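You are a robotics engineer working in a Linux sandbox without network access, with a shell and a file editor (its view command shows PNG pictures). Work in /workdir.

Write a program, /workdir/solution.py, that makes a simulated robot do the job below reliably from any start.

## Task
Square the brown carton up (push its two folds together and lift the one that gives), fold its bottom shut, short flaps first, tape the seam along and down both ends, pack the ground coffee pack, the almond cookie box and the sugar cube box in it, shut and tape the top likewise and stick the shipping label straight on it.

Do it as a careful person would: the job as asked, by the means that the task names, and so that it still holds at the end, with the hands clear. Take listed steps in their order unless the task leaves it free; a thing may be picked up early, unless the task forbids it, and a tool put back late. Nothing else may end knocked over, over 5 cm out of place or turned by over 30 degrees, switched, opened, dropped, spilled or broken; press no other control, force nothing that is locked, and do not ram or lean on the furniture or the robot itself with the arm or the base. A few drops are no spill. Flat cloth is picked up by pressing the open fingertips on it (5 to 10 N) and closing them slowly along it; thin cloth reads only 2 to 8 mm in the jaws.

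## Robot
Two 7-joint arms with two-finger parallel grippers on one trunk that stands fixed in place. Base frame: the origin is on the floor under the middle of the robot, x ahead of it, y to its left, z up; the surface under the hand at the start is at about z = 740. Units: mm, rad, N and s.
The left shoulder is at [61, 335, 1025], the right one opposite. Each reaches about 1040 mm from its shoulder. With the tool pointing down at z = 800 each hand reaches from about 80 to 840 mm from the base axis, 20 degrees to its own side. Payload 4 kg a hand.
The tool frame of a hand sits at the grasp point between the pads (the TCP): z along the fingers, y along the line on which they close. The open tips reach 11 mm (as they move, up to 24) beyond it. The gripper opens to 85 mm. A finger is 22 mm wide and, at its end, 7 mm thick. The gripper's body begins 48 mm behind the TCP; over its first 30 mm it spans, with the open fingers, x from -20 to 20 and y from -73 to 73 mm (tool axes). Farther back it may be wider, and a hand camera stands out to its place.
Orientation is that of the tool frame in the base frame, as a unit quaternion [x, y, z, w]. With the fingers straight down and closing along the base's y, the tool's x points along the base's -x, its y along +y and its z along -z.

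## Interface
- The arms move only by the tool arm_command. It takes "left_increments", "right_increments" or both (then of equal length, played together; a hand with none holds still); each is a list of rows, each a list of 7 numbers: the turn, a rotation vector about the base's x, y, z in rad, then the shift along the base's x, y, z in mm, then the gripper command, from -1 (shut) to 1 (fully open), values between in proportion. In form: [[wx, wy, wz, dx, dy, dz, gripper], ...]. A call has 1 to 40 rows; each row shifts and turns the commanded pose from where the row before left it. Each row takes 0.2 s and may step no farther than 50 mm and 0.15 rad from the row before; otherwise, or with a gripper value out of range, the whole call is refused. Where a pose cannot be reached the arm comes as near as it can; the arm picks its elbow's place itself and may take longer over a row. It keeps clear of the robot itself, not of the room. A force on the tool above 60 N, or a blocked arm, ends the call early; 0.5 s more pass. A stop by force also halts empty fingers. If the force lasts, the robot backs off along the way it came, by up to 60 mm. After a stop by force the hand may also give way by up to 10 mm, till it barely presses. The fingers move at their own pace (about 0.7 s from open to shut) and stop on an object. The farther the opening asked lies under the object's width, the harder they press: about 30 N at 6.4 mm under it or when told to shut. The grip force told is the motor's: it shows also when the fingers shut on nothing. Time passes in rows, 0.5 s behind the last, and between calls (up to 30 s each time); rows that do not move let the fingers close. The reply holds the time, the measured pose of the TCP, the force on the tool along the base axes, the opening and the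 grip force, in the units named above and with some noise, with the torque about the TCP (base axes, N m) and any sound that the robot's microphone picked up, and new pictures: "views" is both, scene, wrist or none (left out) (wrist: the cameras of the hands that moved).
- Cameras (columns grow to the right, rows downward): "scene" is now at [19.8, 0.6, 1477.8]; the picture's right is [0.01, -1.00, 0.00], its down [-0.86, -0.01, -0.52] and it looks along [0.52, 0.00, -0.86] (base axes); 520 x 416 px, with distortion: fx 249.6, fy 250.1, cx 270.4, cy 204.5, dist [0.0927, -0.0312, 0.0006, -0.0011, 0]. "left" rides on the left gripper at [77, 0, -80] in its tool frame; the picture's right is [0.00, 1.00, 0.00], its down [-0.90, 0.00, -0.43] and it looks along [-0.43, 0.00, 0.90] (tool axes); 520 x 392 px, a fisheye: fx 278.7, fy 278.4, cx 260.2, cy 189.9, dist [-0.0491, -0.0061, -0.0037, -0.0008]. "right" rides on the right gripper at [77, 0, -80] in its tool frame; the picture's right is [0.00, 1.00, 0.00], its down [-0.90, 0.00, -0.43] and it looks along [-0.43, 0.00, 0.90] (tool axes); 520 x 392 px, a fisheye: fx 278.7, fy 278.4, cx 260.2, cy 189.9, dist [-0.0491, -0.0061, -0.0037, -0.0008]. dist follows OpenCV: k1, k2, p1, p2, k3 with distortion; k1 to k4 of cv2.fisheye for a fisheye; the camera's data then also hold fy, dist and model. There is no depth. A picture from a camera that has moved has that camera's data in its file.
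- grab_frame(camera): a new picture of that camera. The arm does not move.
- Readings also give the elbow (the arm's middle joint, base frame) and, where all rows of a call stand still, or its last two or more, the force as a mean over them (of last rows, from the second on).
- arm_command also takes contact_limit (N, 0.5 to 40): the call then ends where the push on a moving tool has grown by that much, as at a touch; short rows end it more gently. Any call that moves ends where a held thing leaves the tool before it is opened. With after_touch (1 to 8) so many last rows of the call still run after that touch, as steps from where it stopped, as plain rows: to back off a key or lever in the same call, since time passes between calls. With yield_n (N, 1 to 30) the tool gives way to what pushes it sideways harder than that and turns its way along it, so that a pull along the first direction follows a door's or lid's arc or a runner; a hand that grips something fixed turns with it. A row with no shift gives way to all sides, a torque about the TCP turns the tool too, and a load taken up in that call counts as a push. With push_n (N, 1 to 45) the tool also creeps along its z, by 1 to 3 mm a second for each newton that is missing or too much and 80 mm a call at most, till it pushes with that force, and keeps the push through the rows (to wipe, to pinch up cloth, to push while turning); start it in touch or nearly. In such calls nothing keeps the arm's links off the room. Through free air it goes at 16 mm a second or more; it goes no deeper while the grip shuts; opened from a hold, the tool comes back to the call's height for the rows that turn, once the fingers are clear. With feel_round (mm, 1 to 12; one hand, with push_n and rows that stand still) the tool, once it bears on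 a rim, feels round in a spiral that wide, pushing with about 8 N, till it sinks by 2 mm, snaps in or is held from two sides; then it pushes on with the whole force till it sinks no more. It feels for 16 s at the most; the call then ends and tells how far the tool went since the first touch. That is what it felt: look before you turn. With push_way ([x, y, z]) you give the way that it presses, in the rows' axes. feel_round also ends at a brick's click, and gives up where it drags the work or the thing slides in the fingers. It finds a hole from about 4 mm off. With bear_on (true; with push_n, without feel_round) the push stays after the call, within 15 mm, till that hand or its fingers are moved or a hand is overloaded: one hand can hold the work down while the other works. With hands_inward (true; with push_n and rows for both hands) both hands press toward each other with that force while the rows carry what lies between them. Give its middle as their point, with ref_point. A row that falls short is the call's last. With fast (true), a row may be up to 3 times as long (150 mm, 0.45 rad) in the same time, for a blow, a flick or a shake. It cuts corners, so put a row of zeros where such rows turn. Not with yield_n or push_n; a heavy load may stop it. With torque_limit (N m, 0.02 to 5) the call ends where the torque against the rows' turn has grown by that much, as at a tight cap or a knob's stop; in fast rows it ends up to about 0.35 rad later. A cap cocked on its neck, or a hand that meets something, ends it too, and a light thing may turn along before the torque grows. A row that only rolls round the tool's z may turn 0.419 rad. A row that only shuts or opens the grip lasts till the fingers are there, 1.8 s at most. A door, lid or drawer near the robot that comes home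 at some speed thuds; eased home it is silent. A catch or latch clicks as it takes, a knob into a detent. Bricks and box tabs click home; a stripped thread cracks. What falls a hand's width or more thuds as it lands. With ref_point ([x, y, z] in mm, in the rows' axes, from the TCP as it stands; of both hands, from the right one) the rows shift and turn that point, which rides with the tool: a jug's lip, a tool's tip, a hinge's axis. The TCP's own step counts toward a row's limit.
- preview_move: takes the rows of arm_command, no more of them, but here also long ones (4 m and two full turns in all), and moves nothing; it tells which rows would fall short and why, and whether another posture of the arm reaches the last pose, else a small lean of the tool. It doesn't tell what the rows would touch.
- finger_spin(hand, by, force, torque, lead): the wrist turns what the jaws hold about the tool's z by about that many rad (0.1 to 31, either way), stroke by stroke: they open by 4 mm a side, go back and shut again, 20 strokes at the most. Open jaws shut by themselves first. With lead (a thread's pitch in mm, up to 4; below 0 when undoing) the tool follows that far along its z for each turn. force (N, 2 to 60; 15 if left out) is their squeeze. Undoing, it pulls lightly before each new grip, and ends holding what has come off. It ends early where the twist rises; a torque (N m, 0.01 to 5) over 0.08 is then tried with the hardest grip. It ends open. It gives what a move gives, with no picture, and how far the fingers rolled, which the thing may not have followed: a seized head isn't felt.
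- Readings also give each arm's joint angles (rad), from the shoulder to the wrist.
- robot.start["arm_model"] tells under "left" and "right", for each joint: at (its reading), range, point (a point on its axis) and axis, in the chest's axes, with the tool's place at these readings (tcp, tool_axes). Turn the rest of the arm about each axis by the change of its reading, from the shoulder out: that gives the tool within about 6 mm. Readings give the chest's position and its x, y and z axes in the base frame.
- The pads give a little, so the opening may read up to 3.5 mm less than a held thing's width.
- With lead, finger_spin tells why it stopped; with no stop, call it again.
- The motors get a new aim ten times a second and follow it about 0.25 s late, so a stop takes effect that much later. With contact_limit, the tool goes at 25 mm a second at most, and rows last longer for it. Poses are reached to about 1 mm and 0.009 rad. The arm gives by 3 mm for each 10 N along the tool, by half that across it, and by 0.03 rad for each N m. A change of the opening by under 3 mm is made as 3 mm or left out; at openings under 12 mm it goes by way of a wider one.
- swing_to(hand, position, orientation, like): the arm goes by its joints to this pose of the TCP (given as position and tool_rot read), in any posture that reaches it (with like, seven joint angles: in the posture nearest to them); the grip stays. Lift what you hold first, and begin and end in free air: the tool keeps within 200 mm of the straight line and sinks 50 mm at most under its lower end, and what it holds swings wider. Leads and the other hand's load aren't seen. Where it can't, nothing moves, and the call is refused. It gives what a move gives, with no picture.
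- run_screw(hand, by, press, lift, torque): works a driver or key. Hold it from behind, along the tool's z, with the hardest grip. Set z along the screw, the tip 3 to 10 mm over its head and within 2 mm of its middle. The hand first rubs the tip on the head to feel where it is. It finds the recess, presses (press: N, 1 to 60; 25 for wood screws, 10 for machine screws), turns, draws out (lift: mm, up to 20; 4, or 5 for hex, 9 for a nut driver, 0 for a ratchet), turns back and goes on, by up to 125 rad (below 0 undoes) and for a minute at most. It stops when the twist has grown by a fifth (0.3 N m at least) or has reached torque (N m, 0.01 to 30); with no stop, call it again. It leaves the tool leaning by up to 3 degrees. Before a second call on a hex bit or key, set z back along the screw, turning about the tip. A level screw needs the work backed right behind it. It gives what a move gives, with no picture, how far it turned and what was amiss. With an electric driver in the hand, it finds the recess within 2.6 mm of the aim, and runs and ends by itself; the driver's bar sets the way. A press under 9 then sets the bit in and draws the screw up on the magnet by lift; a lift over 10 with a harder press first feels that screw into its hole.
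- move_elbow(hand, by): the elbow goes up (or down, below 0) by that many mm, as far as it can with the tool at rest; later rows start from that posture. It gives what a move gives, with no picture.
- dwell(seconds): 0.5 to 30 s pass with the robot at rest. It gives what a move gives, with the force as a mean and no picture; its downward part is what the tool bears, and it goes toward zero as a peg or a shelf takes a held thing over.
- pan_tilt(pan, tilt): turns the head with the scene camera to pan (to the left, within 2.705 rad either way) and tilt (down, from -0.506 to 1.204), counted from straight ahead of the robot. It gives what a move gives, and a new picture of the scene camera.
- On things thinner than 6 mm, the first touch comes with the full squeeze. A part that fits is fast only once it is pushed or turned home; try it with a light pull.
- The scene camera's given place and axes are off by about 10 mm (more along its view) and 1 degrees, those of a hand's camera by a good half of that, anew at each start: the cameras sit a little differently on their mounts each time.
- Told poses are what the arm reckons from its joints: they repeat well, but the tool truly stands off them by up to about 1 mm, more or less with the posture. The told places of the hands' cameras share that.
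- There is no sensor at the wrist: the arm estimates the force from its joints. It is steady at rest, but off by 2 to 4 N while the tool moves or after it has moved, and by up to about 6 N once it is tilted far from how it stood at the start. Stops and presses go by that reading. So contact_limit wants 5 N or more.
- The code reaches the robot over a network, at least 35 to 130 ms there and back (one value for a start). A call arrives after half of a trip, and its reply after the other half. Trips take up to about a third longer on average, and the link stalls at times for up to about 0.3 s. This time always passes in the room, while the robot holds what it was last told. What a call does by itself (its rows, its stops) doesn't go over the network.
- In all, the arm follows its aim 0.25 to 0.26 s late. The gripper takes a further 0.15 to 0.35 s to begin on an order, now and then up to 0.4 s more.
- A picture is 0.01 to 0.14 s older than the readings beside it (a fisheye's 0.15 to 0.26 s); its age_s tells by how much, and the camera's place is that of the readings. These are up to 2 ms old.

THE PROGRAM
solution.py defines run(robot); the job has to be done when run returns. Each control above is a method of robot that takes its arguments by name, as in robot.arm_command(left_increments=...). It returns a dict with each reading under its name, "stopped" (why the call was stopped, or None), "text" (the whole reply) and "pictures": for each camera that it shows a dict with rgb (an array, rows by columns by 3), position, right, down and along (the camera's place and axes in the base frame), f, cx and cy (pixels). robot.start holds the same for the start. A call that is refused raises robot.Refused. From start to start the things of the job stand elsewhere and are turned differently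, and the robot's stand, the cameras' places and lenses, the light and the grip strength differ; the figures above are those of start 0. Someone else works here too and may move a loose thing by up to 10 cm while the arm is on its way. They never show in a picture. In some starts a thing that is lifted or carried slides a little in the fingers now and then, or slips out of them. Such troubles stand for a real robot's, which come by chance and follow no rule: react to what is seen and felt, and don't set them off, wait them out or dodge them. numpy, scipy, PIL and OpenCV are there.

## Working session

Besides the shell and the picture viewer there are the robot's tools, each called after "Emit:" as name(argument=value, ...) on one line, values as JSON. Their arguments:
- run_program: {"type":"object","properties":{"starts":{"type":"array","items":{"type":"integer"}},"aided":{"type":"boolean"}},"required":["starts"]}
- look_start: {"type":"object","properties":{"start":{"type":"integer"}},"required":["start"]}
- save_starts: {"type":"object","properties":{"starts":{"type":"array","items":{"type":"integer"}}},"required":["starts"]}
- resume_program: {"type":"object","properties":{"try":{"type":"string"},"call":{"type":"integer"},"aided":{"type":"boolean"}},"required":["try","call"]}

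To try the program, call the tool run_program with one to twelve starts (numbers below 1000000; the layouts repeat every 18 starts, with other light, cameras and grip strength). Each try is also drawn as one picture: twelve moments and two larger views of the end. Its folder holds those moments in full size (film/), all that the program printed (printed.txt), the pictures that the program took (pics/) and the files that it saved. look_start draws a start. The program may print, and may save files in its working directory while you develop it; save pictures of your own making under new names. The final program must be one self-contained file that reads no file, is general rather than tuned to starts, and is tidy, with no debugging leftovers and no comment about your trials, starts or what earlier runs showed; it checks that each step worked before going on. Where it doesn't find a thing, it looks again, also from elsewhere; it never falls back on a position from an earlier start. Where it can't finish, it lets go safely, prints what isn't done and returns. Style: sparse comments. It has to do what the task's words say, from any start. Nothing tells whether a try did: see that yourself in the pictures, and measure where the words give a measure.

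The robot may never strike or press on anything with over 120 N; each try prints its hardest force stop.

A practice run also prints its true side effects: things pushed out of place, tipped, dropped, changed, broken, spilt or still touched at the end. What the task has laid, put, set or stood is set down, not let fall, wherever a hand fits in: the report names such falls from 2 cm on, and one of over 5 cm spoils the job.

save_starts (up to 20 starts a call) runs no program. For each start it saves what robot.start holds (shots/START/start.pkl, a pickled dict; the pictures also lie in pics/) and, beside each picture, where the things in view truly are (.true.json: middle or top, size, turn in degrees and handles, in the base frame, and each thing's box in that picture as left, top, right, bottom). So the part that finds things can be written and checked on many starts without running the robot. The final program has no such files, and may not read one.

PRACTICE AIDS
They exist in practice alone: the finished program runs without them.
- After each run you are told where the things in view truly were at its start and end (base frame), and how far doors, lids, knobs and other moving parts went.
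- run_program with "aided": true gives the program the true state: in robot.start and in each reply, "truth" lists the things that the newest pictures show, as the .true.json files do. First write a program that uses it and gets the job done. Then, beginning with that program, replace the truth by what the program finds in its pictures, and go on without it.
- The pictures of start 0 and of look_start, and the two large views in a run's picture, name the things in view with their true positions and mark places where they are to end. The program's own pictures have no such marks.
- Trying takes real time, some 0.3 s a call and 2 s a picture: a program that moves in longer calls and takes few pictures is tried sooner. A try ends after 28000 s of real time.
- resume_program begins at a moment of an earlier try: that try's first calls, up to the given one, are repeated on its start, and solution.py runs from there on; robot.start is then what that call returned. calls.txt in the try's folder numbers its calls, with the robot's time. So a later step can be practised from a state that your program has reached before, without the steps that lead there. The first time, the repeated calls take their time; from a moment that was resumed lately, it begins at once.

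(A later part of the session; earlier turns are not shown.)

```bash
cd /workdir; sed -n 1,330p src/70_job.py
```

```text
class Job:
    def __init__(self, robot):
        self.bot = Bot(robot)
        self.eyes = Eyes(self.bot)
        self.places, self.box, self.depth = {}, None, None
        self.droops = (0, 35)
        self.gun, self.loaded = None, ()

    def others(self, *names):
        return {k: v for k, v in self.places.items() if k not in names}

    def park(self, *hands):
        spots = {h: vec(450, -60 + 440 * SIDE[h], 1060) for h in hands}
        paths = {h: [(p, FORWARD, 85)] for h, p in spots.items() if norm(p - self.bot.p[h]) > 10}
        if paths:
            self.bot.travel(paths)

    def guesses(self, name):
        """Yields where to look for a thing: where it was, where the head sees it, then all over the table."""
        if name in self.places:
            yield self.places.pop(name)
        self.park(*HANDS)
        for place in self.eyes.search(name):
            yield place
            self.park(*HANDS)
        yield from (Place(x, y, 0) for y in (150, -50, -250, -450) for x in (440, 620, 800))

    def peer(self, name):
        """Measures a thing with a hand's camera from close by, and searches for it if need be."""
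        height = 965 if name in (*GOODS, "label") else SAFE + 20
        for guess in self.guesses(name):
            for _ in range(2):
                point = middle(name, guess) + Z * 40
                h = "left" if point[1] > -170 else "right"
                self.park(OTHER[h])
                self.bot.travel({h: [peering_pose(h, point, height)]}, settle=1, strict=False)
                place = self.eyes.find(name, guess, [h])
                if not place:
                    break
                if norm(place.c - guess.c) < 65:
                    self.places[name] = place
                    return
                guess = place
        raise Trouble("the %s isn't to be found" % name)

    def refind(self, name, cams):
        """Looks at a thing once more; tells whether it still lies where it did."""
        before, now = self.places[name], self.eyes.find(name, self.places[name], cams)
        if not now:
            self.peer(name)
            return False
        self.places[name] = now
        return norm(now.c - before.c) < 14 and abs(wrap(now.yaw - before.yaw)) < 6

    def survey(self):
        """Finds all things from the head, then has the hands' cameras look closer."""
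        self.park(*HANDS)
        self.places = self.eyes.survey()
        for name in (*GOODS, "label", "tape gun", "flat carton"):
            self.peer(name)
        leaflet = self.eyes.align(self.places) or next(self.eyes.search("leaflet"), None)
        if leaflet:
            self.places["leaflet"] = leaflet
        dbg_found(self.bot, "leaflet", leaflet, 0)
        self.depth = ground(self.places)

    def clear(self):
        """Sets aside those of the goods that lie where the carton has to stand or that it would put out of reach."""
        bot = self.bot
        spot = working_place(bot.arm, self.others("flat carton", *GOODS), self.depth, RIM_UP, self.droops)
        for k, (name, size) in enumerate(GOODS.items()):
            place, room = self.places[name], Room({**self.others("flat carton", *list(GOODS)[:k + 1]), "open carton": spot})
            free = Room({"open carton": spot}).gap(place.put(footprint(size))) > 40
            if free and (grasping(bot.arm, room, place, size) or dragging(bot.arm, room, self.depth, place, size)):
                continue
            for _ in range(3):
                try:
                    h = self.pick(name)
                    goal = spare_place(bot.arm, h, Room({**self.others(name), "open carton": spot}), self.depth, size)
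                    dbg("   aside", name, h, goal.c, goal.yaw)
                    self.put_down(h, name, grasp_pose(goal, size), 130)
                    self.places[name] = goal
                    self.refind(name, [h])
                    break
                except Slipped:
                    self.withdraw()
                    self.peer(name)

    def slide(self, goal):
        """Drags the flat carton under the fingertips of both hands."""
        bot, flat = self.bot, self.places["flat carton"]
        turn = wrap(-90 - flat.toward(goal, 0.5).yaw)

        def way(h, z):
            return [press_pose(h, slide_place(self.places["flat carton"], goal, k), turn, z) for k in np.linspace(0, 1, 6)]
        bot.travel({h: way(h, 110)[:1] + way(h, 6) for h in HANDS}, 880, settle=1)
        if not self.refind("flat carton", HANDS):
            return
        bot.both(lambda h: way(h, 25)[:1], step=30)
        bot.both(lambda h: way(h, 5.5)[:1], step=6, settle=1)
        bot.both(lambda h: way(h, 5.5), step=18, turn=0.08, settle=1)
        bot.both(lambda h: way(h, 110)[-1:], settle=1)
        self.places["flat carton"] = goal
        self.refind("flat carton", HANDS)

    def take_folds(self, high):
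        """Brings the fingertips against both folds, higher than their creases by high, and gives the carton's place as they feel it."""
        bot = self.bot
        for _ in range(6):
            flat = self.places["flat carton"]
            goal = squaring_place(bot.arm, self.places)
            if goal is not flat:
                self.slide(goal)
                continue

            def folds(h, z=0, gap=8):
                flat = self.places["flat carton"]
                return shifted(lifter_pose(flat, 0, 200 + gap) if h == "left" else blocker_pose(flat, 17, gap + 1), Z * (z + high[h]))
            ways = opening_paths(flat)
            bot.travel({h: [folds(h, 85), folds(h), *ways[h][::4], ways[h][-1]] for h in HANDS}, 870, settle=1)
            if not self.refind("flat carton", HANDS):
                continue
            bot.both(lambda h: [folds(h, 62)])
            down = not bot.both(lambda h: [folds(h)], step=8, touch=12) and all(bot.p[h][2] < folds(h)[0][2] + 3 for h in HANDS)
            if down and bot.both(lambda h: [folds(h, 0, -9)], step=4, touch=8):
                flat = self.places["flat carton"]
                return flat.moved(np.mean([(bot.p[h] - folds(h, 0, 0)[0]) @ flat.e1 for h in HANDS]), 0)
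            bot.both(lambda h: [shifted(bot.pose(h), Z * 90)])
        raise Trouble("the flat carton can't be taken by its folds")

    def open_folds(self):
        """Pushes the folds together and lifts the left one. If it doesn't give, they are taken anew at other heights."""
        bot = self.bot
        for high in ((0, 0), (-1.2, 1), (0.8, -1.2), (-1.2, -1.2), (0.8, 1)):
            high = dict(zip(HANDS, high))
            flat = self.take_folds(high)
            ways = {h: [shifted(pose, Z * high[h]) for pose in way] for h, way in opening_paths(flat).items()}
            bot.both(lambda h: ways[h][:11], step=25, settle=1)
            dbg("   give %.1f" % bot.give())
            dbg_peek(bot, "half")
            if -3 < bot.give() < 20:
                bot.both(lambda h: opening_paths(flat)[h][11:], step=25, settle=1, strict=False)
                return flat
            bot.both(lambda h: ways[h][10::-1], step=25)
            bot.both(lambda h: [shifted(ways[h][0], Z * z - flat.e1 * SIDE[h] * 16) for z in (0, 90)], step=25)
        raise Trouble("the flat carton doesn't give")

    def square(self):
        """Opens the carton into a tube and bends that past upright so that it stays open."""
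        bot, flat = self.bot, self.open_folds()
        dbg_peek(bot, "open")
        bot.go("right", bending_pose(flat, 105, 35), bending_pose(flat, 105, 10), step=40)
        bot.go("right", *(bending_pose(flat, a) for a in (105, 109, 114)), step=8)
        dbg_peek(bot, "taken")
        bot.play({"left": [shifted(bot.pose("left"), Z * 30 - flat.e1 * 60)], "right": [bending_pose(flat, a) for a in (120, 125, 129)]}, step=20, settle=1)
        dbg_peek(bot, "bent")
        bot.wait(12)
        bot.go("right", *(bending_pose(flat, a) for a in range(125, 99, -5)), bending_pose(flat, 94, 8), bending_pose(flat, 92, 45), step=14)
        self.box = flat.moved(170 - SHOVE, 0, 90)
        dbg_peek(bot, "free")
        del self.places["flat carton"]
        self.overlook(208)
        self.see("right", "squared up", tube_looks)

    def overlook(self, top):
        """Brings the right hand's camera over the carton; the left hand waits beside it."""
        p = self.bot.p["left"]
        aside = vec(430, max(p[1], self.box.c[1] + 270), max(p[2], 1000))
        self.bot.travel({"right": [overlook_pose(self.box, top)], "left": [(aside, FORWARD, 85)]}, 1000, settle=1)

    def see(self, cam, state, looks, *free):
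        box = self.eyes.carton(cam, self.box, looks, *free)
        if not box:
            raise Trouble("the carton isn't " + state)
        self.box = box

    def see_open(self, rim, splay):
        self.overlook(rim + 70)
        self.see("right", "standing open", *open_shape(rim, 0, splay))

    def see_taped(self, top):
        self.overlook(top)
        self.see("right", "standing shut", lambda: shut_looks(top, True))
        if not self.eyes.taped(self.box, top):
            raise Trouble("the seam isn't taped")

    def carry(self, path, down):
        """Takes the carton between both hands along path(hand, gap) and sets it down at down(hand, lift, gap)."""
        bot = self.bot
        bot.travel({h: [shifted(path(h, 45)[0], Z * 60), *path(h, -6)[::3], down(h, 0, -6), down(h, 60, 45)] for h in HANDS})
        bot.both(lambda h: path(h, 45)[:1] + path(h, 22)[:1], settle=3)
        free = dict(bot.force)
        for gap in (-6, -10, -14):
            bot.both(lambda h: path(h, gap)[:1], step=6, settle=3)
            squeeze = np.mean([(bot.force[h] - free[h]) @ self.box.e2 * SIDE[h] for h in HANDS])
            dbg("   squeeze %.1f at %d" % (squeeze, gap))
            if squeeze > 6:
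                break
        else:
            raise Trouble("the hands don't hold the carton")
        ways, self.loaded = {h: path(h, gap) + [down(h, 12, gap)] for h in HANDS}, HANDS
        for k in range(0, len(ways["left"]), 5):
            bot.both(lambda h: ways[h][k:k + 5], step=22, turn=0.1, settle=1)
            dbg("   give %.1f" % bot.give())
            if MOCK and not dbg("   mock"): continue
            if bot.give() < 3 and not bot.last["stopped"]:
                raise Slipped("the carton slipped from between the hands")
        dbg_peek(bot, "over")
        bot.both(lambda h: [down(h, -2, gap)], step=4, settle=1)
        self.loaded = ()
        dbg_peek(bot, "set")
        bot.both(lambda h: [shifted(bot.pose(h), down(h, 0, 8)[0] - down(h, 0, gap)[0])], step=8)
        bot.both(lambda h: [down(h, 25, 30), down(h, 130, 60)], step=35)

    def stand(self):
        """Squares the tube between the hands and stands it bottom up."""
        tube, spot = self.box, working_place(self.bot.arm, self.places, self.depth, RIM_DOWN, self.droops)
        self.carry(lambda h, gap: standing_path(h, tube, spot, gap), lambda h, lift, gap: clamp_pose(h, spot, 121 + lift, 180, gap, *STAND_HOLD))
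        self.box = spot
        self.see_open(RIM_DOWN, 0)

    def flip(self):
        box, spot = self.box, working_place(self.bot.arm, self.places, self.depth, RIM_UP, self.droops)
        self.carry(lambda h, gap: flipping_path(h, box, spot, gap), lambda h, lift, gap: clamp_pose(h, spot, 55 + lift, 0, gap, *FLIP_HOLD))
        self.box = spot
        self.see_open(RIM_UP, 0)

    def turn(self, spot):
        """Moves the upright carton to another place."""
        box = self.box
        self.carry(lambda h, gap: [clamp_pose(h, box.toward(spot, k), 55 + lift, 0, gap, *FLIP_HOLD) for k, lift in ((0, 0), (0, 12), (0.5, 12))],
                   lambda h, lift, gap: clamp_pose(h, spot, 55 + lift, 0, gap, *FLIP_HOLD))
        self.box = spot
        self.see_taped(RIM_UP + 4)

    def spread(self, rim, angle):
        """Bends the long flaps outward: their creases give, and there is room for a hand."""
        bot, flaps = self.bot, spread_flaps(self.box, rim)
        bot.travel({h: [shifted(f.pose(0, 8), Z * 60 - f.out * 50), f.pose(0, 8), f.pose(angle)] for h, f in flaps.items()}, TABLE + rim + 144)
        bot.both(lambda h: [shifted(flaps[h].pose(0, 8), Z * 50), flaps[h].pose(0, 8)], step=20)
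        bot.both(lambda h: [flaps[h].pose(a) for a in np.linspace(0, angle, 6)], step=14, settle=angle // 14)
        dbg_peek(bot, "spread")
        bot.both(lambda h: [flaps[h].pose(0.7 * angle), flaps[h].pose(0.4 * angle), shifted(flaps[h].pose(0.35 * angle), Z * 80)], step=25)
        self.see_open(rim, 0.45 * angle)

    def fold_short(self, rim, splay):
        """Folds both short flaps at once, then holds them down with the open right hand."""
        bot, box = self.bot, self.box
        short, long = short_flaps(box, rim), long_flaps(box, rim)
        ways = {h: [shifted(f.pose(0, 22), Z * 50), f.pose(0, 22), f.pose(120), *long[h].approach(splay), long[h].pose(90)] for h, f in short.items()}
        bot.travel(ways, TABLE + rim + 120)
        bot.both(lambda h: [short[h].pose(0, 22)], step=25)
        bot.both(lambda h: [short[h].pose(a) for a in range(0, 121, 15)], step=14, settle=12)
        dbg_peek(bot, "short")
        off = {h: [f.pose(70), shifted(f.pose(60), Z * 75)] for h, f in short.items()}
        bot.play({"left": off["left"] + long["left"].approach(splay)[:1], "right": off["right"] + [holding_pose(box, rim, 135)]}, step=40, settle=1)
        self.see("right", "standing with its short flaps folded", *open_shape(rim, -60, splay * 2 / 3))
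        bot.play({"left": long_flaps(self.box, rim)["left"].approach(splay), "right": [holding_pose(self.box, rim, 70)]}, step=40)
        bot.go("right", holding_pose(self.box, rim, 0), step=14, settle=1)
        dbg_peek(bot, "pressed")

    def shut(self, rim, splay):
        """Folds the short flaps, then the long ones, which stand out by up to splay; the left hand stays on the seam."""
        self.fold_short(rim, splay)
        bot, box = self.bot, self.box
        long = long_flaps(box, rim)

        def fold(h):
            return [long[h].pose(a) for a in range(-splay, 91, 15)] + [long[h].pose(90, -3 - 5 * (h == "left"))]
        bot.go("left", *fold("left"), step=16, settle=1)
        dbg_peek(bot, "long 1")
        bot.go("right", holding_pose(box, rim, 115), *long["right"].approach(splay))
        bot.go("right", *fold("right"), step=16, settle=6)
        dbg_peek(bot, "long 2")
        off = {h: [f.pose(60), shifted(f.pose(45), Z * 40)] for h, f in long.items()}
        bot.play(off)
        self.overlook(rim + 45)
        self.see("right", "standing with its flaps folded", *open_shape(rim, -88, -53))
        self.hold_seam(rim)

    def hold_seam(self, rim):
        """Presses both long flaps shut with the left hand, which stays there."""
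        bot, box = self.bot, self.box
        onto, span = span_approach(box, rim), span_pose(box, rim)
        bot.travel({"right": [(box.at(0, -230, rim + 150), FORWARD, 60)]})
        bot.travel({"left": [*onto, span, side_pose(box, rim)]}, 1000)
        bot.go("left", onto[1], settle=2)
        free = bot.force["left"][2]
        bot.go("left", shifted(span, Z * 20), shifted(span, -Z * 15), step=12, settle=3)
        bot.shift("left", Z * np.clip((bot.force["left"][2] - free - 24) / 2, -8, 5), settle=3)
        dbg_peek(bot, "span %.1f" % (bot.force["left"][2] - free))
        if not 10 < bot.force["left"][2] - free < 40:
            raise Trouble("the flaps don't shut")
        self.see("left", "shut", lambda: shut_looks(rim + 4, False))

    def fetch_gun(self):
        bot = self.bot

        def grip(z):
            gun = self.places["tape gun"]
            return gun.at(*GUN_GRIP[:2], 29 + GUN_GRIP[2] + z), gun.R @ FORWARD, 55
        for _ in range(5):
            bot.travel({"right": [grip(110), grip(0), grip(250)]}, 960, settle=1)
            if not self.refind("tape gun", ["right"]):
                continue
            bot.go("right", grip(50))
            if not bot.go("right", grip(0), step=8, touch=15) and 16 < bot.jaws("right", 0, 6) < 28:
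                bot.go("right", (*grip(120)[:2], 0), (*grip(270)[:2], 0), step=35, settle=2)
                self.gun = self.eyes.gun()
                if self.gun:
                    return
                if bot.width["right"] > 10:
                    bot.go("right", (*grip(120)[:2], 0))
                    bot.go("right", (*grip(0)[:2], 0), step=10, settle=1)
            bot.jaws("right", 55)
        raise Trouble("the tape gun can't be taken")

    def return_gun(self):
        """Lowers the gun onto its place; if its nose hangs, it turns level in the fingers as it lands."""
        bot, gun = self.bot, self.gun
        home, self.gun = self.places["tape gun"].moved(0.3 * gun.droop, 0), None

        def grip(z):
            return home.at(*gun.p[:2], max(29 + gun.p[2], 27) + z), home.R @ FORWARD, 0
        hang = 205 * sind(max(gun.droop, 0))
        bot.travel({"right": [grip(250), grip(0)]}, carrying=True)
        bot.go("right", grip(hang + 20), carrying=True)
        bot.go("right", grip(0), step=10, settle=1)
```

```bash
cd /workdir; sed -n 331,602p src/70_job.py
```

```text
        bot.jaws("right", 55)
        bot.shift("right", Z * 110, settle=1)
        self.refind("tape gun", ["right"])

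    def roll(self, *marks, **how):
        """Moves the gun's roller through marks (along, height, lean); gives how far it is held off the last, along the carton's axes."""
        self.bot.go("right", *(self.gun.pose(self.box, *m) for m in marks), carrying=True, **how)
        dbg_roller(self.bot, self.gun, self.box, marks[-1])
        return self.box.local(self.gun.roller(self.bot.p["right"], self.bot.R["right"])) - (marks[-1][0], 0, marks[-1][1])

    def lay(self, *marks, step):
        """Rolls through the marks; tells whether tape was heard to come off the roll."""
        self.bot.heard = ""
        self.roll(*marks, step=step, settle=2)
        return "rip" in self.bot.heard

    def bear(self, along, z, lean, most):
        """Moves the roller against an end wall till the tape is heard to stick or the arm gives by most; gives its mark and where it touches."""
        out, shut = math.copysign(1, along), self.bot.width["right"]
        self.bot.heard = ""
        for _ in range(16):
            give = out * self.roll((along, z, lean), step=4, settle=2)[0]
            if "rip" in self.bot.heard or give > most or self.bot.width["right"] > shut + 1.5:
                return along, along + out * give
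            along -= out * (1.5 if give > 2.5 else 3)
        raise Trouble("the tape gun doesn't meet the carton")

    def tail(self, along, start, end, lean, most):
        """Lays tape on an end wall from one height to another; gives the roller's mark and where it touches."""
        out = math.copysign(1, along)
        for firmer in (1, 3, 5):
            mark, touch = self.bear(along, start, lean, most)
            if self.lay((mark - out * firmer, end, lean), step=5):
                return mark - out * firmer, touch
            dbg("   NO RIP")
            along = touch + out * 3
            self.roll((along, end, lean), (along, start, lean), step=8)
        raise Trouble("the tape doesn't stick to the carton's end")

    def tape_far_end(self, top):
        """Sticks the tape to the far wall and rolls it up onto the top; gives the roller's height there."""
        self.bot.travel({"right": self.gun.course(self.box, top, FAR_LEAN)}, carrying=True)
        self.roll((142, top + 20, FAR_LEAN), (132, top - TAIL, FAR_LEAN), step=30, settle=2)
        self.gun = self.eyes.gun() or self.gun
        far, touch = self.tail(116, top - TAIL, top - 3, FAR_LEAN, 11)
        self.box, far = self.box.moved(touch - ROLLER_END, 0), far - touch + ROLLER_END
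        over = top + (6 if top > RIM_DOWN else 3)
        self.roll((far, top, FAR_LEAN), (far - 2, over - 2, FAR_LEAN), (far - 6, over, FAR_LEAN), (80, over, FAR_LEAN), step=4, settle=2)
        return over + np.clip(self.roll((78, over, FAR_LEAN), settle=1)[2] - 4.5, -4, 4)

    def tape_near_end(self, top, over):
        """Rolls the tape round the edge and down the near wall, and tilts the gun till its blade cuts."""
        self.roll((-105, over, NEAR_LEAN), (-113, over - 1, NEAR_LEAN), (-117, top - 2, NEAR_LEAN), (-117, top - 5, NEAR_LEAN), step=3, settle=2)
        near, _ = self.tail(-113, top - 5, top - TAIL + 2, NEAR_LEAN, 6)
        for push, lean in ((0, -48), (0, -42), (0, -38), (1, -35), (3, -32), (3, -50), (5, -40), (7, -30)):
            self.roll((near + push, top - TAIL + 2, lean), step=6, settle=2)
            if "snap" in self.bot.heard:
                return
        raise Trouble("the tape isn't cut")

    def tape(self, rim):
        """Tapes the seam from the far wall to the near one, while the left hand holds the carton."""
        bot, top = self.bot, rim + 4
        self.fetch_gun()
        over = self.tape_far_end(top)
        self.roll((76, over, FAR_LEAN))
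        box, side = self.box, side_pose(self.box, rim)
        around = (side[0] + box.e2 * 40 - box.e1 * 60 + Z * 60, tool(-Z - box.e2 * 0.5, -box.e1 - box.e2), 85)
        bot.play({"left": [shifted(bot.pose("left"), Z * 27), around, shifted(side, Z * 15)], "right": [bot.pose("right")]}, carrying="right")
        bot.go("left", shifted(side, -Z * 19), step=10, settle=2)
        dbg_peek(bot, "side", "left")
        self.gun = self.eyes.gun() or self.gun
        if not self.lay((0, over, FAR_LEAN), (-96, over, NEAR_LEAN), step=8):
            raise Trouble("no tape comes off the roll")
        self.tape_near_end(top, over)
        self.roll((-135, top - TAIL, -38), step=8, strict=False)
        dbg_peek(bot, "cut")
        self.roll((-135, top - 30, -30, -120), (-80, top + 20, -25, -170), step=30, strict=False)
        self.droops = (self.gun.droop,)
        bot.go("left", shifted(side, Z * 30 + box.e2 * 30), shifted(side, Z * 100 + box.e2 * 80))
        self.return_gun()
        dbg_inspect(self, rim)
        self.see_taped(top)

    def drag(self, name, room):
        bot, size = self.bot, GOODS[name]
        choice = dragging(bot.arm, room, self.depth, self.places[name], size)
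        if not choice:
            raise Trouble("the %s is out of reach" % name)
        h, R, d = choice
        dbg("   drag", name, h, d)

        def over(z):
            return drag_pose(R, self.places[name], size, z)
        self.park(OTHER[h])
        bot.travel({h: [over(90), over(0), shifted(over(0), d), shifted(over(150), d)]}, 990, settle=1)
        if self.refind(name, [h]):
            bot.go(h, over(15), step=30)
            if bot.go(h, over(-8), step=4, touch=5):
                bot.go(h, shifted(bot.pose(h), -Z * 3), shifted(bot.pose(h), d - Z * 3), step=8, settle=1)
                self.places[name] = Place(*(self.places[name].c + d)[:2], self.places[name].yaw)
            bot.shift(h, Z * 110, settle=1)
            self.refind(name, [h])

    def pick(self, name, then=()):
        """Takes one of the goods with a hand that also reaches the poses in then, and tells which; one that lies badly is dragged first."""
        bot, size = self.bot, GOODS[name]

        def grasp(z):
            return grasp_pose(self.places[name], size, z)
        for _ in range(8):
            room = Room({**self.others(name), **({"open carton": self.box} if self.box else {})})
            choice = grasping(bot.arm, room, self.places[name], size, then)
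            if not choice:
                self.drag(name, room)
                continue
            h, self.places[name] = choice
            self.park(OTHER[h])
            bot.travel({h: [grasp(85), grasp(0), grasp(200)]}, 990, settle=1)
            if not self.refind(name, [h]):
                continue
            bot.go(h, grasp(35))
            if not bot.go(h, grasp(0), step=8, touch=10) and abs(bot.jaws(h, size[1] - 8) + 1.5 - size[1]) < 5:
                self.loaded = (h,)
                bot.go(h, (*grasp(215)[:2], bot.grip[h]), step=35, settle=1, carrying=True)
                return h
            bot.jaws(h, size[1] + 18)
        raise Trouble("the %s can't be taken" % name)

    def put_down(self, h, name, pose, height):
        """Brings one of the goods from that height over the pose down to it, till it touches, and lets go."""
        bot, down = self.bot, (*pose[:2], self.bot.grip[h])
        bot.travel({h: [shifted(down, Z * height), down]}, 965, settle=1, carrying=True)
        if bot.width[h] < GOODS[name][1] - 6:
            raise Slipped("the %s slipped out" % name)
        slid, hang = self.eyes.slip(h, name) or (0 * Z, 15)
        down = shifted(down, -down[1] @ slid)
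        bot.go(h, shifted(down, Z * height), shifted(down, Z * (20 + hang)), step=20, carrying=True)
        bot.go(h, shifted(down, -Z * 8), step=4, touch=6)
        dbg_peek(bot, "stowed", h)
        bot.jaws(h, GOODS[name][1] + 12)
        self.loaded = ()
        bot.shift(h, Z * height, step=30, settle=1)

    def stow(self, name, along, level):
        for _ in range(3):
            try:
                pose = stow_pose(self.box, GOODS[name], along, level)
                h = self.pick(name, [shifted(pose, Z * (200 - level))])
                self.put_down(h, name, pose, 200 - level)
            except Slipped:
                self.withdraw()
                self.overlook(RIM_UP + 70)
                h = "right"
            self.box = self.eyes.carton(h, self.box, *open_shape(RIM_UP, 0, SPLAY * 2 / 3)) or self.box
            if self.eyes.packed(h, name, self.box):
                del self.places[name]
                return
            self.peer(name)
        raise Trouble("the %s doesn't get into the carton" % name)

    def pack(self):
        coffee, cookies, sugar = GOODS
        self.stow(coffee, 36, FLOOR)
        self.stow(cookies, -36, FLOOR)
        self.stow(sugar, 31, FLOOR + GOODS[coffee][2])
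        self.see_open(RIM_UP, SPLAY * 2 / 3)

    def take_label(self, goal, top):
        """Takes the label by its free end and gives the left hand's pose that holds it straight, just over the goal."""
        bot = self.bot
        for _ in range(4):
            self.peer("label")
            self.park("right")
            label = self.places["label"]
            way = label_path(label, self.box)
            bot.travel({"left": way}, 960)
            bot.go("left", way[1], settle=1)
            if norm((self.eyes.find("label", label, ["left"]) or label).c - label.c) < 22:
                break
            bot.go("left", way[0])
        else:
            raise Trouble("the label can't be taken")
        beside, on, lay = label_poses(label, goal, top)
        bot.go("left", beside, step=25)
        bot.go("left", on, step=10, settle=1)
        bot.jaws("left", 0, 5)
        bot.shift("left", Z * 20, step=7)
        bot.go("left", (*shifted(dipped(on, 125, 27), -label.e1 * 20)[:2], 0), step=30, settle=1)
        bot.travel({"left": [dipped(lay, 80, 20), shifted(lay, Z * 30), lay, shifted(lay, -goal.e1 * 40)]}, 930, step=35, carrying=True)
        inward = goal.moved(0, -10)
        bot.go("left", shifted(lay, Z * 30 + inward.c - goal.c), step=25, strict=False)
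        bot.travel({"right": [overlook_pose(inward, top + 20)]}, 1000, settle=1)
        held = self.eyes.label(inward, top + 28)
        if not held:
            raise Trouble("the label isn't in the hand")
        turn = rot(Z, goal.yaw - held.yaw)
        return goal.c + turn @ (bot.p["left"] - held.c) * (1, 1, 0) + Z * (lay[0][2] - TABLE), turn @ lay[1], 0

    def label(self):
        """Holds the label to a long flap while the other hand sticks it, then presses it all over."""
        bot, top = self.bot, RIM_UP + 4
        spot = labelling_place(bot.arm, self.places, self.box)
        if spot is not self.box:
            self.turn(spot)
        box, goal = self.box, self.box.moved(0, 38)
        lay = self.take_label(goal, top)
        finger = tips_at(tool(-Z + box.e2 * 0.6, -box.e2), goal.at(28, -5, top), 0, 11)
        bot.travel({"right": [shifted(finger, Z * 80 - box.e2 * 50), finger]}, 960)
        bot.go("left", shifted(lay, Z * 30), lay, step=8, settle=1)
        dbg_peek(bot, "label down", "right")
        bot.go("right", shifted(finger, Z * 25), step=25)
        bot.go("right", shifted(finger, -Z * 10), step=4, touch=8)
        bot.go("left", (lay[0] + Z * 3, lay[1], 16), settle=3)
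        bot.shift("left", -box.e1 * 40, step=6, strict=False)
        dbg_peek(bot, "label free", "right")
        bot.play({"left": [dipped(shifted(bot.pose("left"), box.e1 * 15), 60, 20)], "right": [shifted(finger, Z * 40)]}, strict=False)
        bot.go("left", tips_at(tool(-Z - box.e2 * 0.5, box.e1), box.at(20, 220, top + 110), 16), strict=False)
        for along in (36, 0, -36):
            dab = tips_at(tool(-Z, box.e1), goal.at(along, 0, top), 26)
            bot.go("right", shifted(dab, Z * 25), shifted(dab, Z * 8), step=25)
            bot.go("right", shifted(dab, -Z * 12), step=4, touch=8)
            bot.go("right", shifted(dab, Z * 25), step=15)
        bot.travel({"right": [overlook_pose(goal, top - 20)]}, 900, settle=1)
        stuck = self.eyes.label(goal, top)
        dbg_peek(bot, "label end")
        self.park(*HANDS)
        if not stuck or norm(stuck.c - goal.c) > 20 or abs(stuck.yaw - goal.yaw) > 8:
            raise Trouble("the label doesn't lie straight on the carton")

    def withdraw(self):
        """Opens the hands that held something and lifts them."""
        hands, self.loaded = self.loaded, ()
        self.bot.play({h: [(*self.bot.aim[h], 85)] for h in hands}, settle=3)
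        self.bot.play({h: [raised(h, shifted(self.bot.pose(h), Y * SIDE[h] * 40 * (len(hands) - 1)), SAFE)] for h in hands}, strict=False)

    def let_go(self):
        """Sets down what the hands hold and takes them out of the way."""
        bot = self.bot
        if self.loaded:
            bot.play({h: [shifted(bot.pose(h), Z * (TABLE + 25 - bot.p[h][2]))] for h in self.loaded}, step=8, touch=8, strict=False)
            self.withdraw()
        for h in HANDS:
            bot.go(h, raised(h, bot.pose(h), SAFE + 60), strict=False)
        if self.gun:
            self.return_gun()
        self.park(*HANDS)

    def steps(self):
        return (("finding the things", lambda: (self.survey(), self.clear())), ("squaring the carton", self.square), ("standing it bottom up", self.stand),
                ("folding the bottom", lambda: (self.spread(RIM_DOWN, 45), self.shut(RIM_DOWN, 30))), ("taping the bottom", lambda: self.tape(RIM_DOWN)),
                ("turning the carton over", self.flip), ("opening the top", lambda: self.spread(RIM_UP, 85)), ("packing", self.pack),
                ("folding the top", lambda: self.shut(RIM_UP, SPLAY)), ("taping the top", lambda: self.tape(RIM_UP)), ("labelling", self.label))


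def run(robot):
    robot = dbg_robot(robot)
    job = Job(robot)
    steps = job.steps()
    for k, (name, step) in enumerate(steps):
        if dbg_stage(job, k, name): continue
        try:
            step()
        except (Trouble, robot.Refused) as trouble:
            dbg_fail(job, trouble)
            print("Stopped: %s. Not done: %s." % (trouble, ", ".join(n for n, _ in steps[k:])))
            with contextlib.suppress(Trouble, robot.Refused):
                job.let_go()
            dbg_end(job)
            return
    dbg_stage(job, len(steps), "end")
    dbg_end(job)
```

```bash
cd /workdir; cat src/40_cam.py src/42_looks.py src/44_eyes.py
```

```text
LENS, LENS_AXES = vec(77, 0, -80), tool((-0.43, 0, 0.9027), Y)


def climb(score, x, steps, sizes=(1, 0.3)):
    """Where the score is greatest near x."""
    x = np.asarray(x, float)
    for size in sizes:
        simplex = x + size * np.vstack([0 * x, np.diag(steps)])
        x = minimize(lambda v: -score(v), x, method="Nelder-Mead", options={"initial_simplex": simplex, "xatol": 0.1, "fatol": np.inf}).x
    return x


def paint(canvas, uv, value=1):
    cv2.fillConvexPoly(canvas, cv2.convexHull(np.round(np.clip(uv, -3e4, 3e4) * 16).astype(np.int32)), value, cv2.LINE_8, 4)


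class View:
    """A picture with the camera that took it."""

    def __init__(self, pic):
        self.rgb = np.asarray(pic["rgb"])
        self.eye = vec(*pic["position"])
        self.axes = Rot.from_matrix(np.column_stack([pic["right"], pic["down"], pic["along"]])).as_matrix()
        self.f, self.c = vec(pic["f"], pic.get("fy", pic["f"])), vec(pic["cx"], pic["cy"])
        self.k, self.fisheye = np.append(pic.get("dist", []), np.zeros(5)), pic.get("model") == "fisheye"
        self.tool = self.axes @ LENS_AXES.T
        self.tcp = self.eye - self.tool @ LENS
        self.maps = {}

    def mounted(self, error):
        """The view with its camera shifted (mm) and turned about the fingertips (degrees), both in its own axes."""
        view, pivot = copy.copy(self), (vec(0, 0, 8) - LENS) @ LENS_AXES
        view.axes = self.axes @ cv2.Rodrigues(np.radians(error[3:]))[0]
        view.eye = self.eye + self.axes @ (error[:3] + pivot) - view.axes @ pivot
        return view

    def project(self, points):
        x, y, z = np.moveaxis((points - self.eye) @ self.axes, -1, 0)
        k = self.k
        if self.fisheye:
            r = np.maximum(np.hypot(x, y), 1e-9)
            t = np.minimum(np.arctan2(r, z), 1.5)
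            s = t * (1 + t**2 * (k[0] + t**2 * (k[1] + t**2 * (k[2] + t**2 * k[3])))) / r
            return np.stack([x * s, y * s], -1) * self.f + self.c
        x, y = x / np.maximum(z, 1e-3), y / np.maximum(z, 1e-3)
        r = np.minimum(x * x + y * y, 2.6)
        s = 1 + r * (k[0] + r * (k[1] + r * k[4]))
        return np.stack([x * s + 2 * k[2] * x * y + k[3] * (r + 2 * x * x), y * s + k[2] * (r + 2 * y * y) + 2 * k[3] * x * y], -1) * self.f + self.c

    def sample(self, points, image):
        uv = np.atleast_2d(self.project(points).astype(np.float32).T).T
        return cv2.remap(image, uv[..., 0], uv[..., 1], cv2.INTER_LINEAR).reshape(points.shape[:-1] + image.shape[2:])

    def hues(self):
        """Red over green, green over blue and the brightness, as logarithms."""
        r, g, b = np.log(cv2.GaussianBlur(self.rgb.astype(np.float32), (0, 0), 0.7) + 6).transpose(2, 0, 1)
        return r - g, g - b, np.maximum(np.maximum(r, g), b)

    def cast(self):
        """The hue in which this camera shows the steel table."""
        u, w, light = (self.sample(Place(0, 0, 0).put(filled(380, 850, -450, 100, 0, 6)), m) for m in self.hues())
        grey = (np.abs(u - 0.05) < 0.11) & (np.abs(w - 0.07) < 0.13) & (light > 4.6) & (light < 5.48)
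        return (float(np.median(u[grey])), float(np.median(w[grey]))) if grey.sum() > 50 else (0.06, 0.09)

    def classify(self, cast, opening=None):
        """Maps that tell from -1 to 1 whether a pixel is of a kind; they are 0 where the hand's own fingers are."""
        u, w, light = self.hues()
        unclipped = np.clip((5.55 - light) / 0.06, 0, 1)
        u, w = u - cast[0] * unclipped, w - cast[1] * unclipped
        least, chroma = np.minimum.reduce, np.hypot(u, w)
        ink = cv2.morphologyEx(light, cv2.MORPH_BLACKHAT, np.ones((21, 21), np.uint8))
        maps = {"red": (u - 1.2 * np.abs(w) - 0.12) / 0.1, "yellow": least([w - 1.7 * u - 0.1, w - np.interp(light, (4.7, 5.3), (0.62, 0.27))]) / 0.1, "blue": (-u - w - 0.22) / 0.12,
                "orange": least([(u + w - 0.66) / 0.1, (w - 0.7 * u) / 0.08, (3 * u - w) / 0.08]),
                "brown": least([(u - 0.095) / 0.04, (w - 0.11) / 0.06, (w - 0.6 * u) / 0.05, (2.6 * u - w) / 0.05]),
                "black": least([(4.6 - light) / 0.25, (0.3 - chroma) / 0.1]), "white": least([(light - 5.1) / 0.2, (0.18 - chroma) / 0.06]),
                "ink": (ink - 0.3) / 0.2, "any": 1 + 0 * u}
        for kind in ("red", "yellow", "blue"):
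            maps[kind] = np.maximum(maps[kind], np.clip((light - 5.25) / 0.2, 0, 0.7) - 1)
        seen = np.ones(u.shape, np.float32)
        if self.fisheye:
            seen[np.hypot(*(np.indices(u.shape).T - self.c[::-1]).T) > 262] = 0
            for part in finger_parts(opening):
                paint(seen, self.project(self.tcp + part @ self.tool.T), 0)
        self.maps = {kind: np.clip(m, -1, 1) * seen for kind, m in maps.items()}
        return self


def finger_parts(opening):
    w, z = opening / 2, tip(opening)
    pad = np.vstack([block(-13, 11, w - 0.7, w + 8, z - 42, z - 1), block(-10, 8, w, w + 14, z - 42, z - 5)])
    link = np.vstack([block(-15, 15, w + 2, w + 36, z - 52, z - 41), block(-17, 17, 0, min(72, w + 60), -75, -68)])
    return [part * (1, s, 1) for part in (pad, link) for s in (1, -1)]


def mount_error(views):
    """How a hand's camera sits off its told place, from the outline of the open fingertips."""
    view, bright = views[0], np.max([v.rgb.max(2) for v in views], 0).astype(np.float32)
    edges = (((10, 44.5, 8.8), (10, 49, 8.8), Z), ((10, 50.3, 7), (10, 50.3, 2), Y), ((6, 42.1, 9), (-8, 42.4, 9), -Y), ((-12, 43.5, 5), (-12, 43.4, -16), -Y))
    rim = np.vstack([np.linspace(a, b, 10) * (1, s, 1) for a, b, _ in edges for s in (1, -1)]) @ view.tool.T + view.tcp
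    out = np.repeat([n * (1, s, 1) for _, _, n in edges for s in (1, -1)], 10, 0) @ view.tool.T

    def error(x):
        return vec(*x[:3], 0, 0, x[3])

    def contrast(x, width):
        outside, inside = view.mounted(error(x)).sample(np.array([rim + out * width, rim - out * width]), bright)
        return float(np.tanh((outside - inside) / 120).mean())
    x = max(itertools.product(*[range(-18, 19, 3)] * 3, [0]), key=lambda x: contrast(x, 2.5))
    for width in (2, 1, 0.5):
        x = climb(lambda x: contrast(x, width), x, (1.5, 1.5, 1.5, 0.7))
    return error(x)


class Sight:
    """A view's maps around some points, redrawn as a plain pinhole picture, in which convex parts can be tried."""

    def __init__(self, view, points, coarse=1):
        self.eye, self.axes = view.eye, tool(points.mean(0) - view.eye, view.axes[:, 0])
        self.f, self.corner = view.f[0] / coarse, 0
        uv = np.clip(self.project(points), -1.6 * self.f, 1.6 * self.f)
        self.corner, self.size = uv.min(0), np.ptp(uv, axis=0).astype(int) + 2
        pixels = (np.indices(self.size).T + self.corner) / self.f
        rays = self.eye + np.dstack([pixels, np.ones(self.size[::-1])]) @ self.axes.T
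        uv = view.project(rays).astype(np.float32)
        self.maps = {kind: cv2.remap(cv2.blur(m, (coarse | 1,) * 2), uv, None, cv2.INTER_LINEAR) for kind, m in view.maps.items()}

    def project(self, points):
        q = (points - self.eye) @ self.axes
        return q[:, :2] / np.maximum(q[:, 2:], 1) * self.f - self.corner

    def score(self, parts):
        """How well the parts (kind, weight, points), the later before the earlier, agree with the picture; their area in view; their whole area."""
        shapes = [self.project(points) for _, _, points in parts]
        uv = np.vstack(shapes)
        (a, b), (c, d) = np.clip(uv.min(0), 0, self.size - 1).astype(int), np.clip(uv.max(0) + 2, 1, self.size).astype(int)
        canvas = np.zeros((d - b, c - a), np.uint8)
        for k, uv in enumerate(shapes):
            paint(canvas, uv - (a, b), k + 1)
        sums = np.zeros(3)
        for k, (kind, weight, _) in enumerate(parts):
            own = canvas == k + 1
            sums += weight * self.maps[kind][b:d, a:c][own].sum(), abs(weight) * self.maps["any"][b:d, a:c][own].sum(), abs(weight) * own.sum()
        return sums


def halo(kind, size, z, middle=0, width=20):
    return kind, -0.5, block(middle - size[0] / 2 - width, middle + size[0] / 2 + width, -size[1] / 2 - width, size[1] / 2 + width, z, z)


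def on_leaflet(weight, up, across, height, width):
    return "ink", weight, vec(*[(13 + 0.45 * t, b, 0.89 * t) for t in (up - height / 2, up + height / 2) for b in (across - width / 2, across + width / 2)])


def goods_looks(kind, a, b, c):
    body = block(-a / 2, a / 2, -b / 2, b / 2, 0, c)
    return [halo(kind, (a, b), c / 2), (kind, 0.5, body), (kind, 2, body[1::2]), (kind, 0.6, block(7 - a / 2, a / 2 - 7, 7 - b / 2, b / 2 - 7, c, c))]


COLOUR = dict(zip(GOODS, ("red", "yellow", "blue")))
LOOKS = {
    "flat carton": [halo("brown", (341, 241), 5, 70.5), ("brown", 1, block(-99, 240, -120.5, 120.5, 2, 10)),
                    *(("ink", 6, block(37, 42, 52 * s, 120 * s, 11, 11)) for s in (1, -1))],
    "tape gun": [("red", 1, block(-152, -26, -27.5, -6.5, 14, 44)), ("orange", 1, drum(36, 10, 54, 5, 53, 24)), ("red", 1, drum(36, 10, 37, 54, 54, 24))],
    "label": [halo("black", (110, 120), 15, 30), ("black", 1, block(-25, 85, -60, 60, 0, 18)), ("black", 1, block(-15, 39, -45, 45, 0, 72)),
              ("any", 0, block(-15, 39, -45, 45, 75, 75)), ("white", 1, block(-50, 50, -29, 29, 75, 75))],
    "leaflet": [*(on_leaflet(-0.5, up, 0, 85, 410) for up in (47, 132, 217)), *(on_leaflet(1, 217, b, 55, 48) for b in (150, 50, -50, -150)),
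                *(on_leaflet(1, 132, b, 50, 66) for b in (150, 50, -50)), *(on_leaflet(1, 47, b, 55, 85) for b in (100, -100))],
    **{name: goods_looks(COLOUR[name], *size) for name, size in GOODS.items()},
}
YAWS = {name: range(-72, 73, 8) if name in ("label", "leaflet") else range(0, 180 if name in GOODS else 360, 10) for name in LOOKS}


def tube_looks(lean=8):
    """The squared carton lying on a short wall; it leans to the left."""
    walls = block(-121, 121, -73, 73, 0, 208 * cosd(lean))
    return [halo("brown", (242, 146 + 208 * sind(lean)), 200), ("brown", 1, walls + np.outer(walls[:, 2] - 103, Y * sind(lean)))]


def open_looks(rim, far, near, splay, skew):
    """The open carton; its short flaps stand out by the angles far and near, its long ones by splay, give or take skew."""
    parts = [("brown", 1, block(-104, 104, -74, 74, rim - 60, rim - 2))]
    for out, angle in zip((X, -X, Y, -Y), (far, near, splay + skew, splay - skew)):
        half, away, z = (68, 102, rim - 4) if out[0] else (99, 72, rim)
        axes = np.array([np.cross(Z, out), out * cosd(angle) - Z * sind(angle), Z * cosd(angle) + out * sind(angle)])
        parts.append(("brown", 1, block(-half, half, -2, 2, 0, 70) @ axes + out * away + Z * z))
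    return parts


def open_shape(rim, short, splay):
    """What a fit of the open carton needs if its flaps stand out by about those angles."""
    return lambda *angles: open_looks(rim, *angles), (short, 3 - short / 10), (short, 3 - short / 10), (splay, 3 + abs(splay) / 3), (0, 3)


def shut_looks(top, taped):
    """The shut carton; its seam is a dark line or lies under tape."""
    seam = ("orange", 0.5, block(-104, 104, -24, 24, top, top)) if taped else ("ink", 8, block(-98, 98, -0.8, 0.8, top, top))
    return [halo("brown", (208, 148), top, 0, 12), ("any", 0, block(-108, 108, -78, 78, 0, top - 60)), ("brown", 1, block(-104, 104, -74, 74, top - 90, top)), seam]


def label_looks(z):
    return [halo("white", (100, 58), z, 0, 10), ("white", 1, block(-50, 50, -29, 29, z, z)), ("white", 0.2, block(-45, 45, -25, 25, z, z))]


def placed(parts, place, shear=0):
    return [(kind, weight, place.put(points + np.outer(points[:, 1], X * sind(shear)))) for kind, weight, points in parts]


def match(views, shape, start, steps, margin=30):
    """Refines the numbers in start till the parts shape(numbers) suit the views; gives them, the agreement (up to 1) and the score."""
    start, steps = np.asarray(start, float), np.asarray(steps, float)
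    around = (np.vstack([points for _, _, points in shape(start)])[:, None] + margin * block(-1, 1, -1, 1, 0, 0)).reshape(-1, 3)

    def score(x, least=-1):
        parts = [part for part in shape(x) if part[1] >= least]
        return np.sum([sight.score(parts) for sight in sights], 0)
    x = start
    for coarse in (3, 1):
        sights = [Sight(view, around, coarse) for view in views]
        stiff = 3e-4 * score(start)[1]
        x = climb(lambda x: score(x)[0] - stiff * (((x - start) / steps)**2).sum(), x, steps * coarse / 3)
    total, seen, whole = np.transpose([score(x), score(x, 0)])
    agreement, of_body = total / np.maximum(seen, 0.4 * whole / len(views) + 1)
    return x, min(agreement, 2 * of_body), total[0] / (whole[0] + 1)


def candidates(view, parts, centre, reach, yaws):
    """The few places around centre at which the parts, as seen from above, suit a view best."""
    grid = centre * (1, 1, 0) + Z * TABLE + np.moveaxis(np.mgrid[-reach - 250:reach + 251:5, -reach - 250:reach + 251:5, :1], 0, -1)[:, :, 0]
    plans = [view.sample(grid + Z * (points[:, 2].mean() + points[:, 2].max()) / 2, view.maps[kind]) * weight for kind, weight, points in parts]
    half, found = int(max(np.hypot(*points[:, :2].T).max() for _, _, points in parts) / 5) + 1, []
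    for yaw in yaws:
        stencil = np.zeros((2 * half + 1,) * 2, np.uint8)
        for k, (_, _, points) in enumerate(parts):
            paint(stencil, (points @ rot(Z, yaw).T)[:, 1::-1] / 5 + half, k + 1)
        score = sum(cv2.filter2D(plan, -1, np.float32(stencil == k + 1), borderType=cv2.BORDER_CONSTANT) for k, plan in enumerate(plans))[50:-50, 50:-50]
        i, j = np.unravel_index(score.argmax(), score.shape)
        found.append((-score[i, j], Place(*grid[50 + i, 50 + j, :2], yaw)))
    out = []
    for _, place in sorted(found, key=lambda f: f[0]):
        if all(norm(place.c - p.c) > 40 or abs(wrap(place.yaw - p.yaw)) > 35 for p in out):
            out.append(place)
    return out[:3]


def locate(views, parts, guesses):
    """The fits (agreement, place) of the parts near the guesses, the best first."""
    fits = [match(views, lambda x: placed(parts, Place(*x)), (*g.c[:2], g.yaw), (8, 8, 4)) for g in guesses]
    return [(agreement, Place(*x)) for x, agreement, _ in sorted(fits, key=lambda f: -f[2])]


def gun_in_hand(view):
    """How the gun sits in the hand, from the circles on its roll, and how sharp they are."""
    log = np.log(cv2.GaussianBlur(view.rgb.astype(np.float32), (0, 0), 0.8) + 6)
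    circle = vec(*[(cosd(t), sind(t), 0) for t in range(0, 360, 5)])
    radii, heights = vec(14.1, 36.2, 38.7, 54.3)[:, None, None], vec(3.9, 0, 0, 0)[:, None, None]
    rings = (("red", 28, 1), ("red", 35, 1), ("orange", 41, 1), ("orange", 46, 1), ("orange", 52, 1), ("orange", 57, -0.5))

    def world(x, points):
        return view.tcp + (x[:3] + points @ Gun(droop=x[3]).R) @ view.tool.T

    def colours(x):
        return sum(view.sample(world(x, circle * r), view.maps[kind]).mean() * w for kind, r, w in rings)

    def sharpness(x, width):
        points = world(x, np.array([circle * (radii + w) + Z * heights for w in (-width, width)]))
        inside, outside = view.sample(points.reshape(2, -1, 3), log).reshape(2, 4, -1, 3)
        seen = view.sample(points.reshape(2, -1, 3), view.maps["any"]).min(0).reshape(4, -1) > 0.99
        step = np.vstack([(outside - inside)[:3].sum(-1) * [[-1], [-1], [1]], np.abs(outside - inside)[3].sum(-1)])
        return float(((np.tanh(step / 0.7) * seen).sum(1) / np.maximum(seen.sum(1), 25)).mean())
    fits = []
    for droop in (2, 13, 24, 35):
        x = max(itertools.product(range(48, 105, 5), [-27], range(-40, 61, 5)), key=lambda x: colours(vec(*x, droop)))
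        x = climb(lambda x: colours(vec(*x, droop)), x, (3, 2, 3), (1,))
        fits.append(climb(lambda x: sharpness(x, 1.2), (*x, droop), (2, 1.5, 2, 3)))
    x = max(fits, key=lambda x: sharpness(x, 1.2))
    x = climb(lambda x: sharpness(x, 0.5), x, (0.5, 0.5, 0.5, 1.5))
    return Gun(vec(36.3, 10, 25.5) - Gun(droop=x[3]).R @ x[:3], x[3]), sharpness(x, 0.8)


class Eyes:
    """Finds things in the cameras' pictures. Where a thing isn't seen, the answer is None."""

    def __init__(self, bot):
        self.bot = bot
        self.error, self.cast = {"scene": np.zeros(6)}, {}
        self.samples = {h: [View(bot.last["pictures"][h])] for h in HANDS}
        self.overview, self.rough = None, {}

    def grab(self, cam):
        reply = self.bot.robot.grab_frame(camera=cam)
        dbg_truth(reply, dbg_tag(), cam, self.bot)
        return View(reply["pictures"][cam])

    def calibrate(self, h, view):
        """Learns from the first few pictures of the open hand how its camera sits and how it shows colours."""
        if len(self.samples[h]) < 5 and self.bot.width[h] > 84:
            self.samples[h].append(view)
            self.error[h] = mount_error(self.samples[h])
            self.cast[h] = np.median([v.cast() for v in self.samples[h]], 0)
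            dbg("   mount", h, self.error[h], self.cast[h])

    def view(self, cam):
        view = self.grab(cam)
        if cam in HANDS:
            self.calibrate(cam, view)
        return view.mounted(self.error[cam]).classify(self.cast.setdefault(cam, view.cast()), self.bot.width.get(cam))

    def sightings(self, view, name):
        """Where on the table the head's camera seems to see a thing."""
        centre, reach = (vec(900, -200, 0), 350) if name == "leaflet" else (vec(720, -150, 0), 520)
        return [place for agreement, place in locate([view], LOOKS[name], candidates(view, LOOKS[name], centre, reach, YAWS[name])) if agreement > 0.3]

    def survey(self):
        for h in HANDS:
            self.view(h)
        self.overview = self.view("scene")
        self.rough = {name: place for name in LOOKS for place in self.sightings(self.overview, name)[:1]}
        return dict(self.rough)

    def align(self, places):
        """Corrects the head's camera by the places that the hands' cameras found, and gives the leaflet's place as it then shows."""
        pairs = [(middle(n, self.rough[n]), middle(n, p)) for n, p in places.items() if n in self.rough and n != "leaflet"]
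        rough, exact = np.moveaxis(vec(*pairs) + Z * 25, 1, 0)
        pixels = self.overview.project(rough)

        def misfit(error):
            return np.append((self.overview.mounted(error).project(exact) - pixels) / 0.7, error / (8, 8, 15, 1, 1, 1))
        self.error["scene"] = least_squares(misfit, np.zeros(6), loss="cauchy", f_scale=2).x
        dbg("   scene", self.error["scene"], "%.1f" % np.abs(misfit(self.error["scene"])[:-6]).max())
        return next(iter(self.sightings(self.overview.mounted(self.error["scene"]), "leaflet")), None)

    def search(self, name):
        """Yields the sightings of a thing as the head looks this way and that."""
        for pan, tilt in ((0, 1.03), (-0.5, 0.9), (0.5, 0.9), (0, 0.7)):
            self.bot.read(self.bot.robot.pan_tilt(pan=pan, tilt=tilt), HANDS)
            yield from self.sightings(self.view("scene"), name)[:2]

    def find(self, name, guess, cams):
        """The place of a thing that lies within a good hand's width of the guess."""
        views, parts = [self.view(cam) for cam in cams], LOOKS[name]
        agreement, place = locate(views, parts, [guess, *(c for view in views for c in candidates(view, parts, guess.c, 130, YAWS[name]))])[0]
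        dbg_found(self.bot, name, place, agreement)
        if name in GOODS:
            place = place.moved(0, 0, 180 * round((guess.yaw - place.yaw) / 180))
        return place if agreement > (0.2 if name in GOODS else 0.45) else None

    def carton(self, cam, guess, looks, *free):
        """The carton's place; looks makes its parts from the free numbers, each given as (usual value, spread)."""
        view, (values, spreads) = self.view(cam), np.reshape(free, (-1, 2)).T

        def fit(g):
            return match([view], lambda x: placed(looks(*x[4:]), Place(*x[:3]), x[3]), (*g.c[:2], g.yaw, 0, *values), (8, 8, 4, 2, *spreads), 50)[:2]
        x, agreement = fit(guess)
        if agreement < 0.65:
            others = map(fit, candidates(view, looks(*values), guess.c, 120, guess.yaw + np.arange(-30, 31, 10)))
            x, agreement = max([(x, agreement + 0.05), *others], key=lambda f: f[1])
        dbg_carton(self.bot, guess, x, agreement)
        return Place(*x[:3]) if agreement > 0.45 else None

    def slip(self, h, name):
        """How far one of the goods has slid lengthwise in the hand (tool axes), and how much lower it hangs."""
        view, size = self.view(h), GOODS[name]
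        p, R, _ = grasp_pose(Place(0, 0, 0), size)
        centre = Z * size[2] / 2

        def shape(x):
            moved = [(kind, weight, (points - centre) @ rot(Y, x[3]).T + x[:3] + centre + Z * TABLE) for kind, weight, points in LOOKS[name][1:]]
            return [(kind, weight, view.tcp + (points - p) @ R @ view.tool.T) for kind, weight, points in moved]
        x, agreement, _ = match([view], shape, (0, 0, 0, 0), (8, 1, 3, 5))
        dbg_held(self.bot, h, name, x, agreement)
        return (x[0] * R[0], max(0, size[0] / 2 * abs(sind(x[3])) - x[2])) if agreement > 0.3 else None

    def packed(self, h, name, box):
        """Tells whether the colour of one of the goods shows inside the carton."""
        view = self.view(h)
        area = (view.sample(box.put(filled(-95, 95, -65, 65, 55, 4)), view.maps[COLOUR[name]]) > 0).mean() * 190 * 130
        dbg("   packed %s %.0f" % (name, area))
        return area > 1200

    def taped(self, box, top):
        """Tells whether tape, which has more colour than the card, lies all along the seam under the right hand's camera."""
        view = self.view("right")
        u, w, _ = view.hues()
        on, *beside = (view.sample(box.put(np.linspace((-90, b, top), (90, b, top), 19)), u + w) for b in (0, -45, 45))
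        dbg("   taped", np.percentile(on - np.mean(beside, 0), (0, 20, 50)))
        return np.percentile(on - np.mean(beside, 0), 20) > 0.12

    def label(self, guess, z):
        """The place of the label, which is about z over the table, under the right hand's camera."""
        agreement, place = locate([self.view("right")], label_looks(z), [guess])[0]
        dbg_found(self.bot, "label", place, agreement)
        return place if agreement > 0.3 else None

    def gun(self):
        gun, sharpness = gun_in_hand(self.view("right"))
        dbg_gun(self.bot, gun, sharpness)
        return gun if sharpness > 0.55 else None
```

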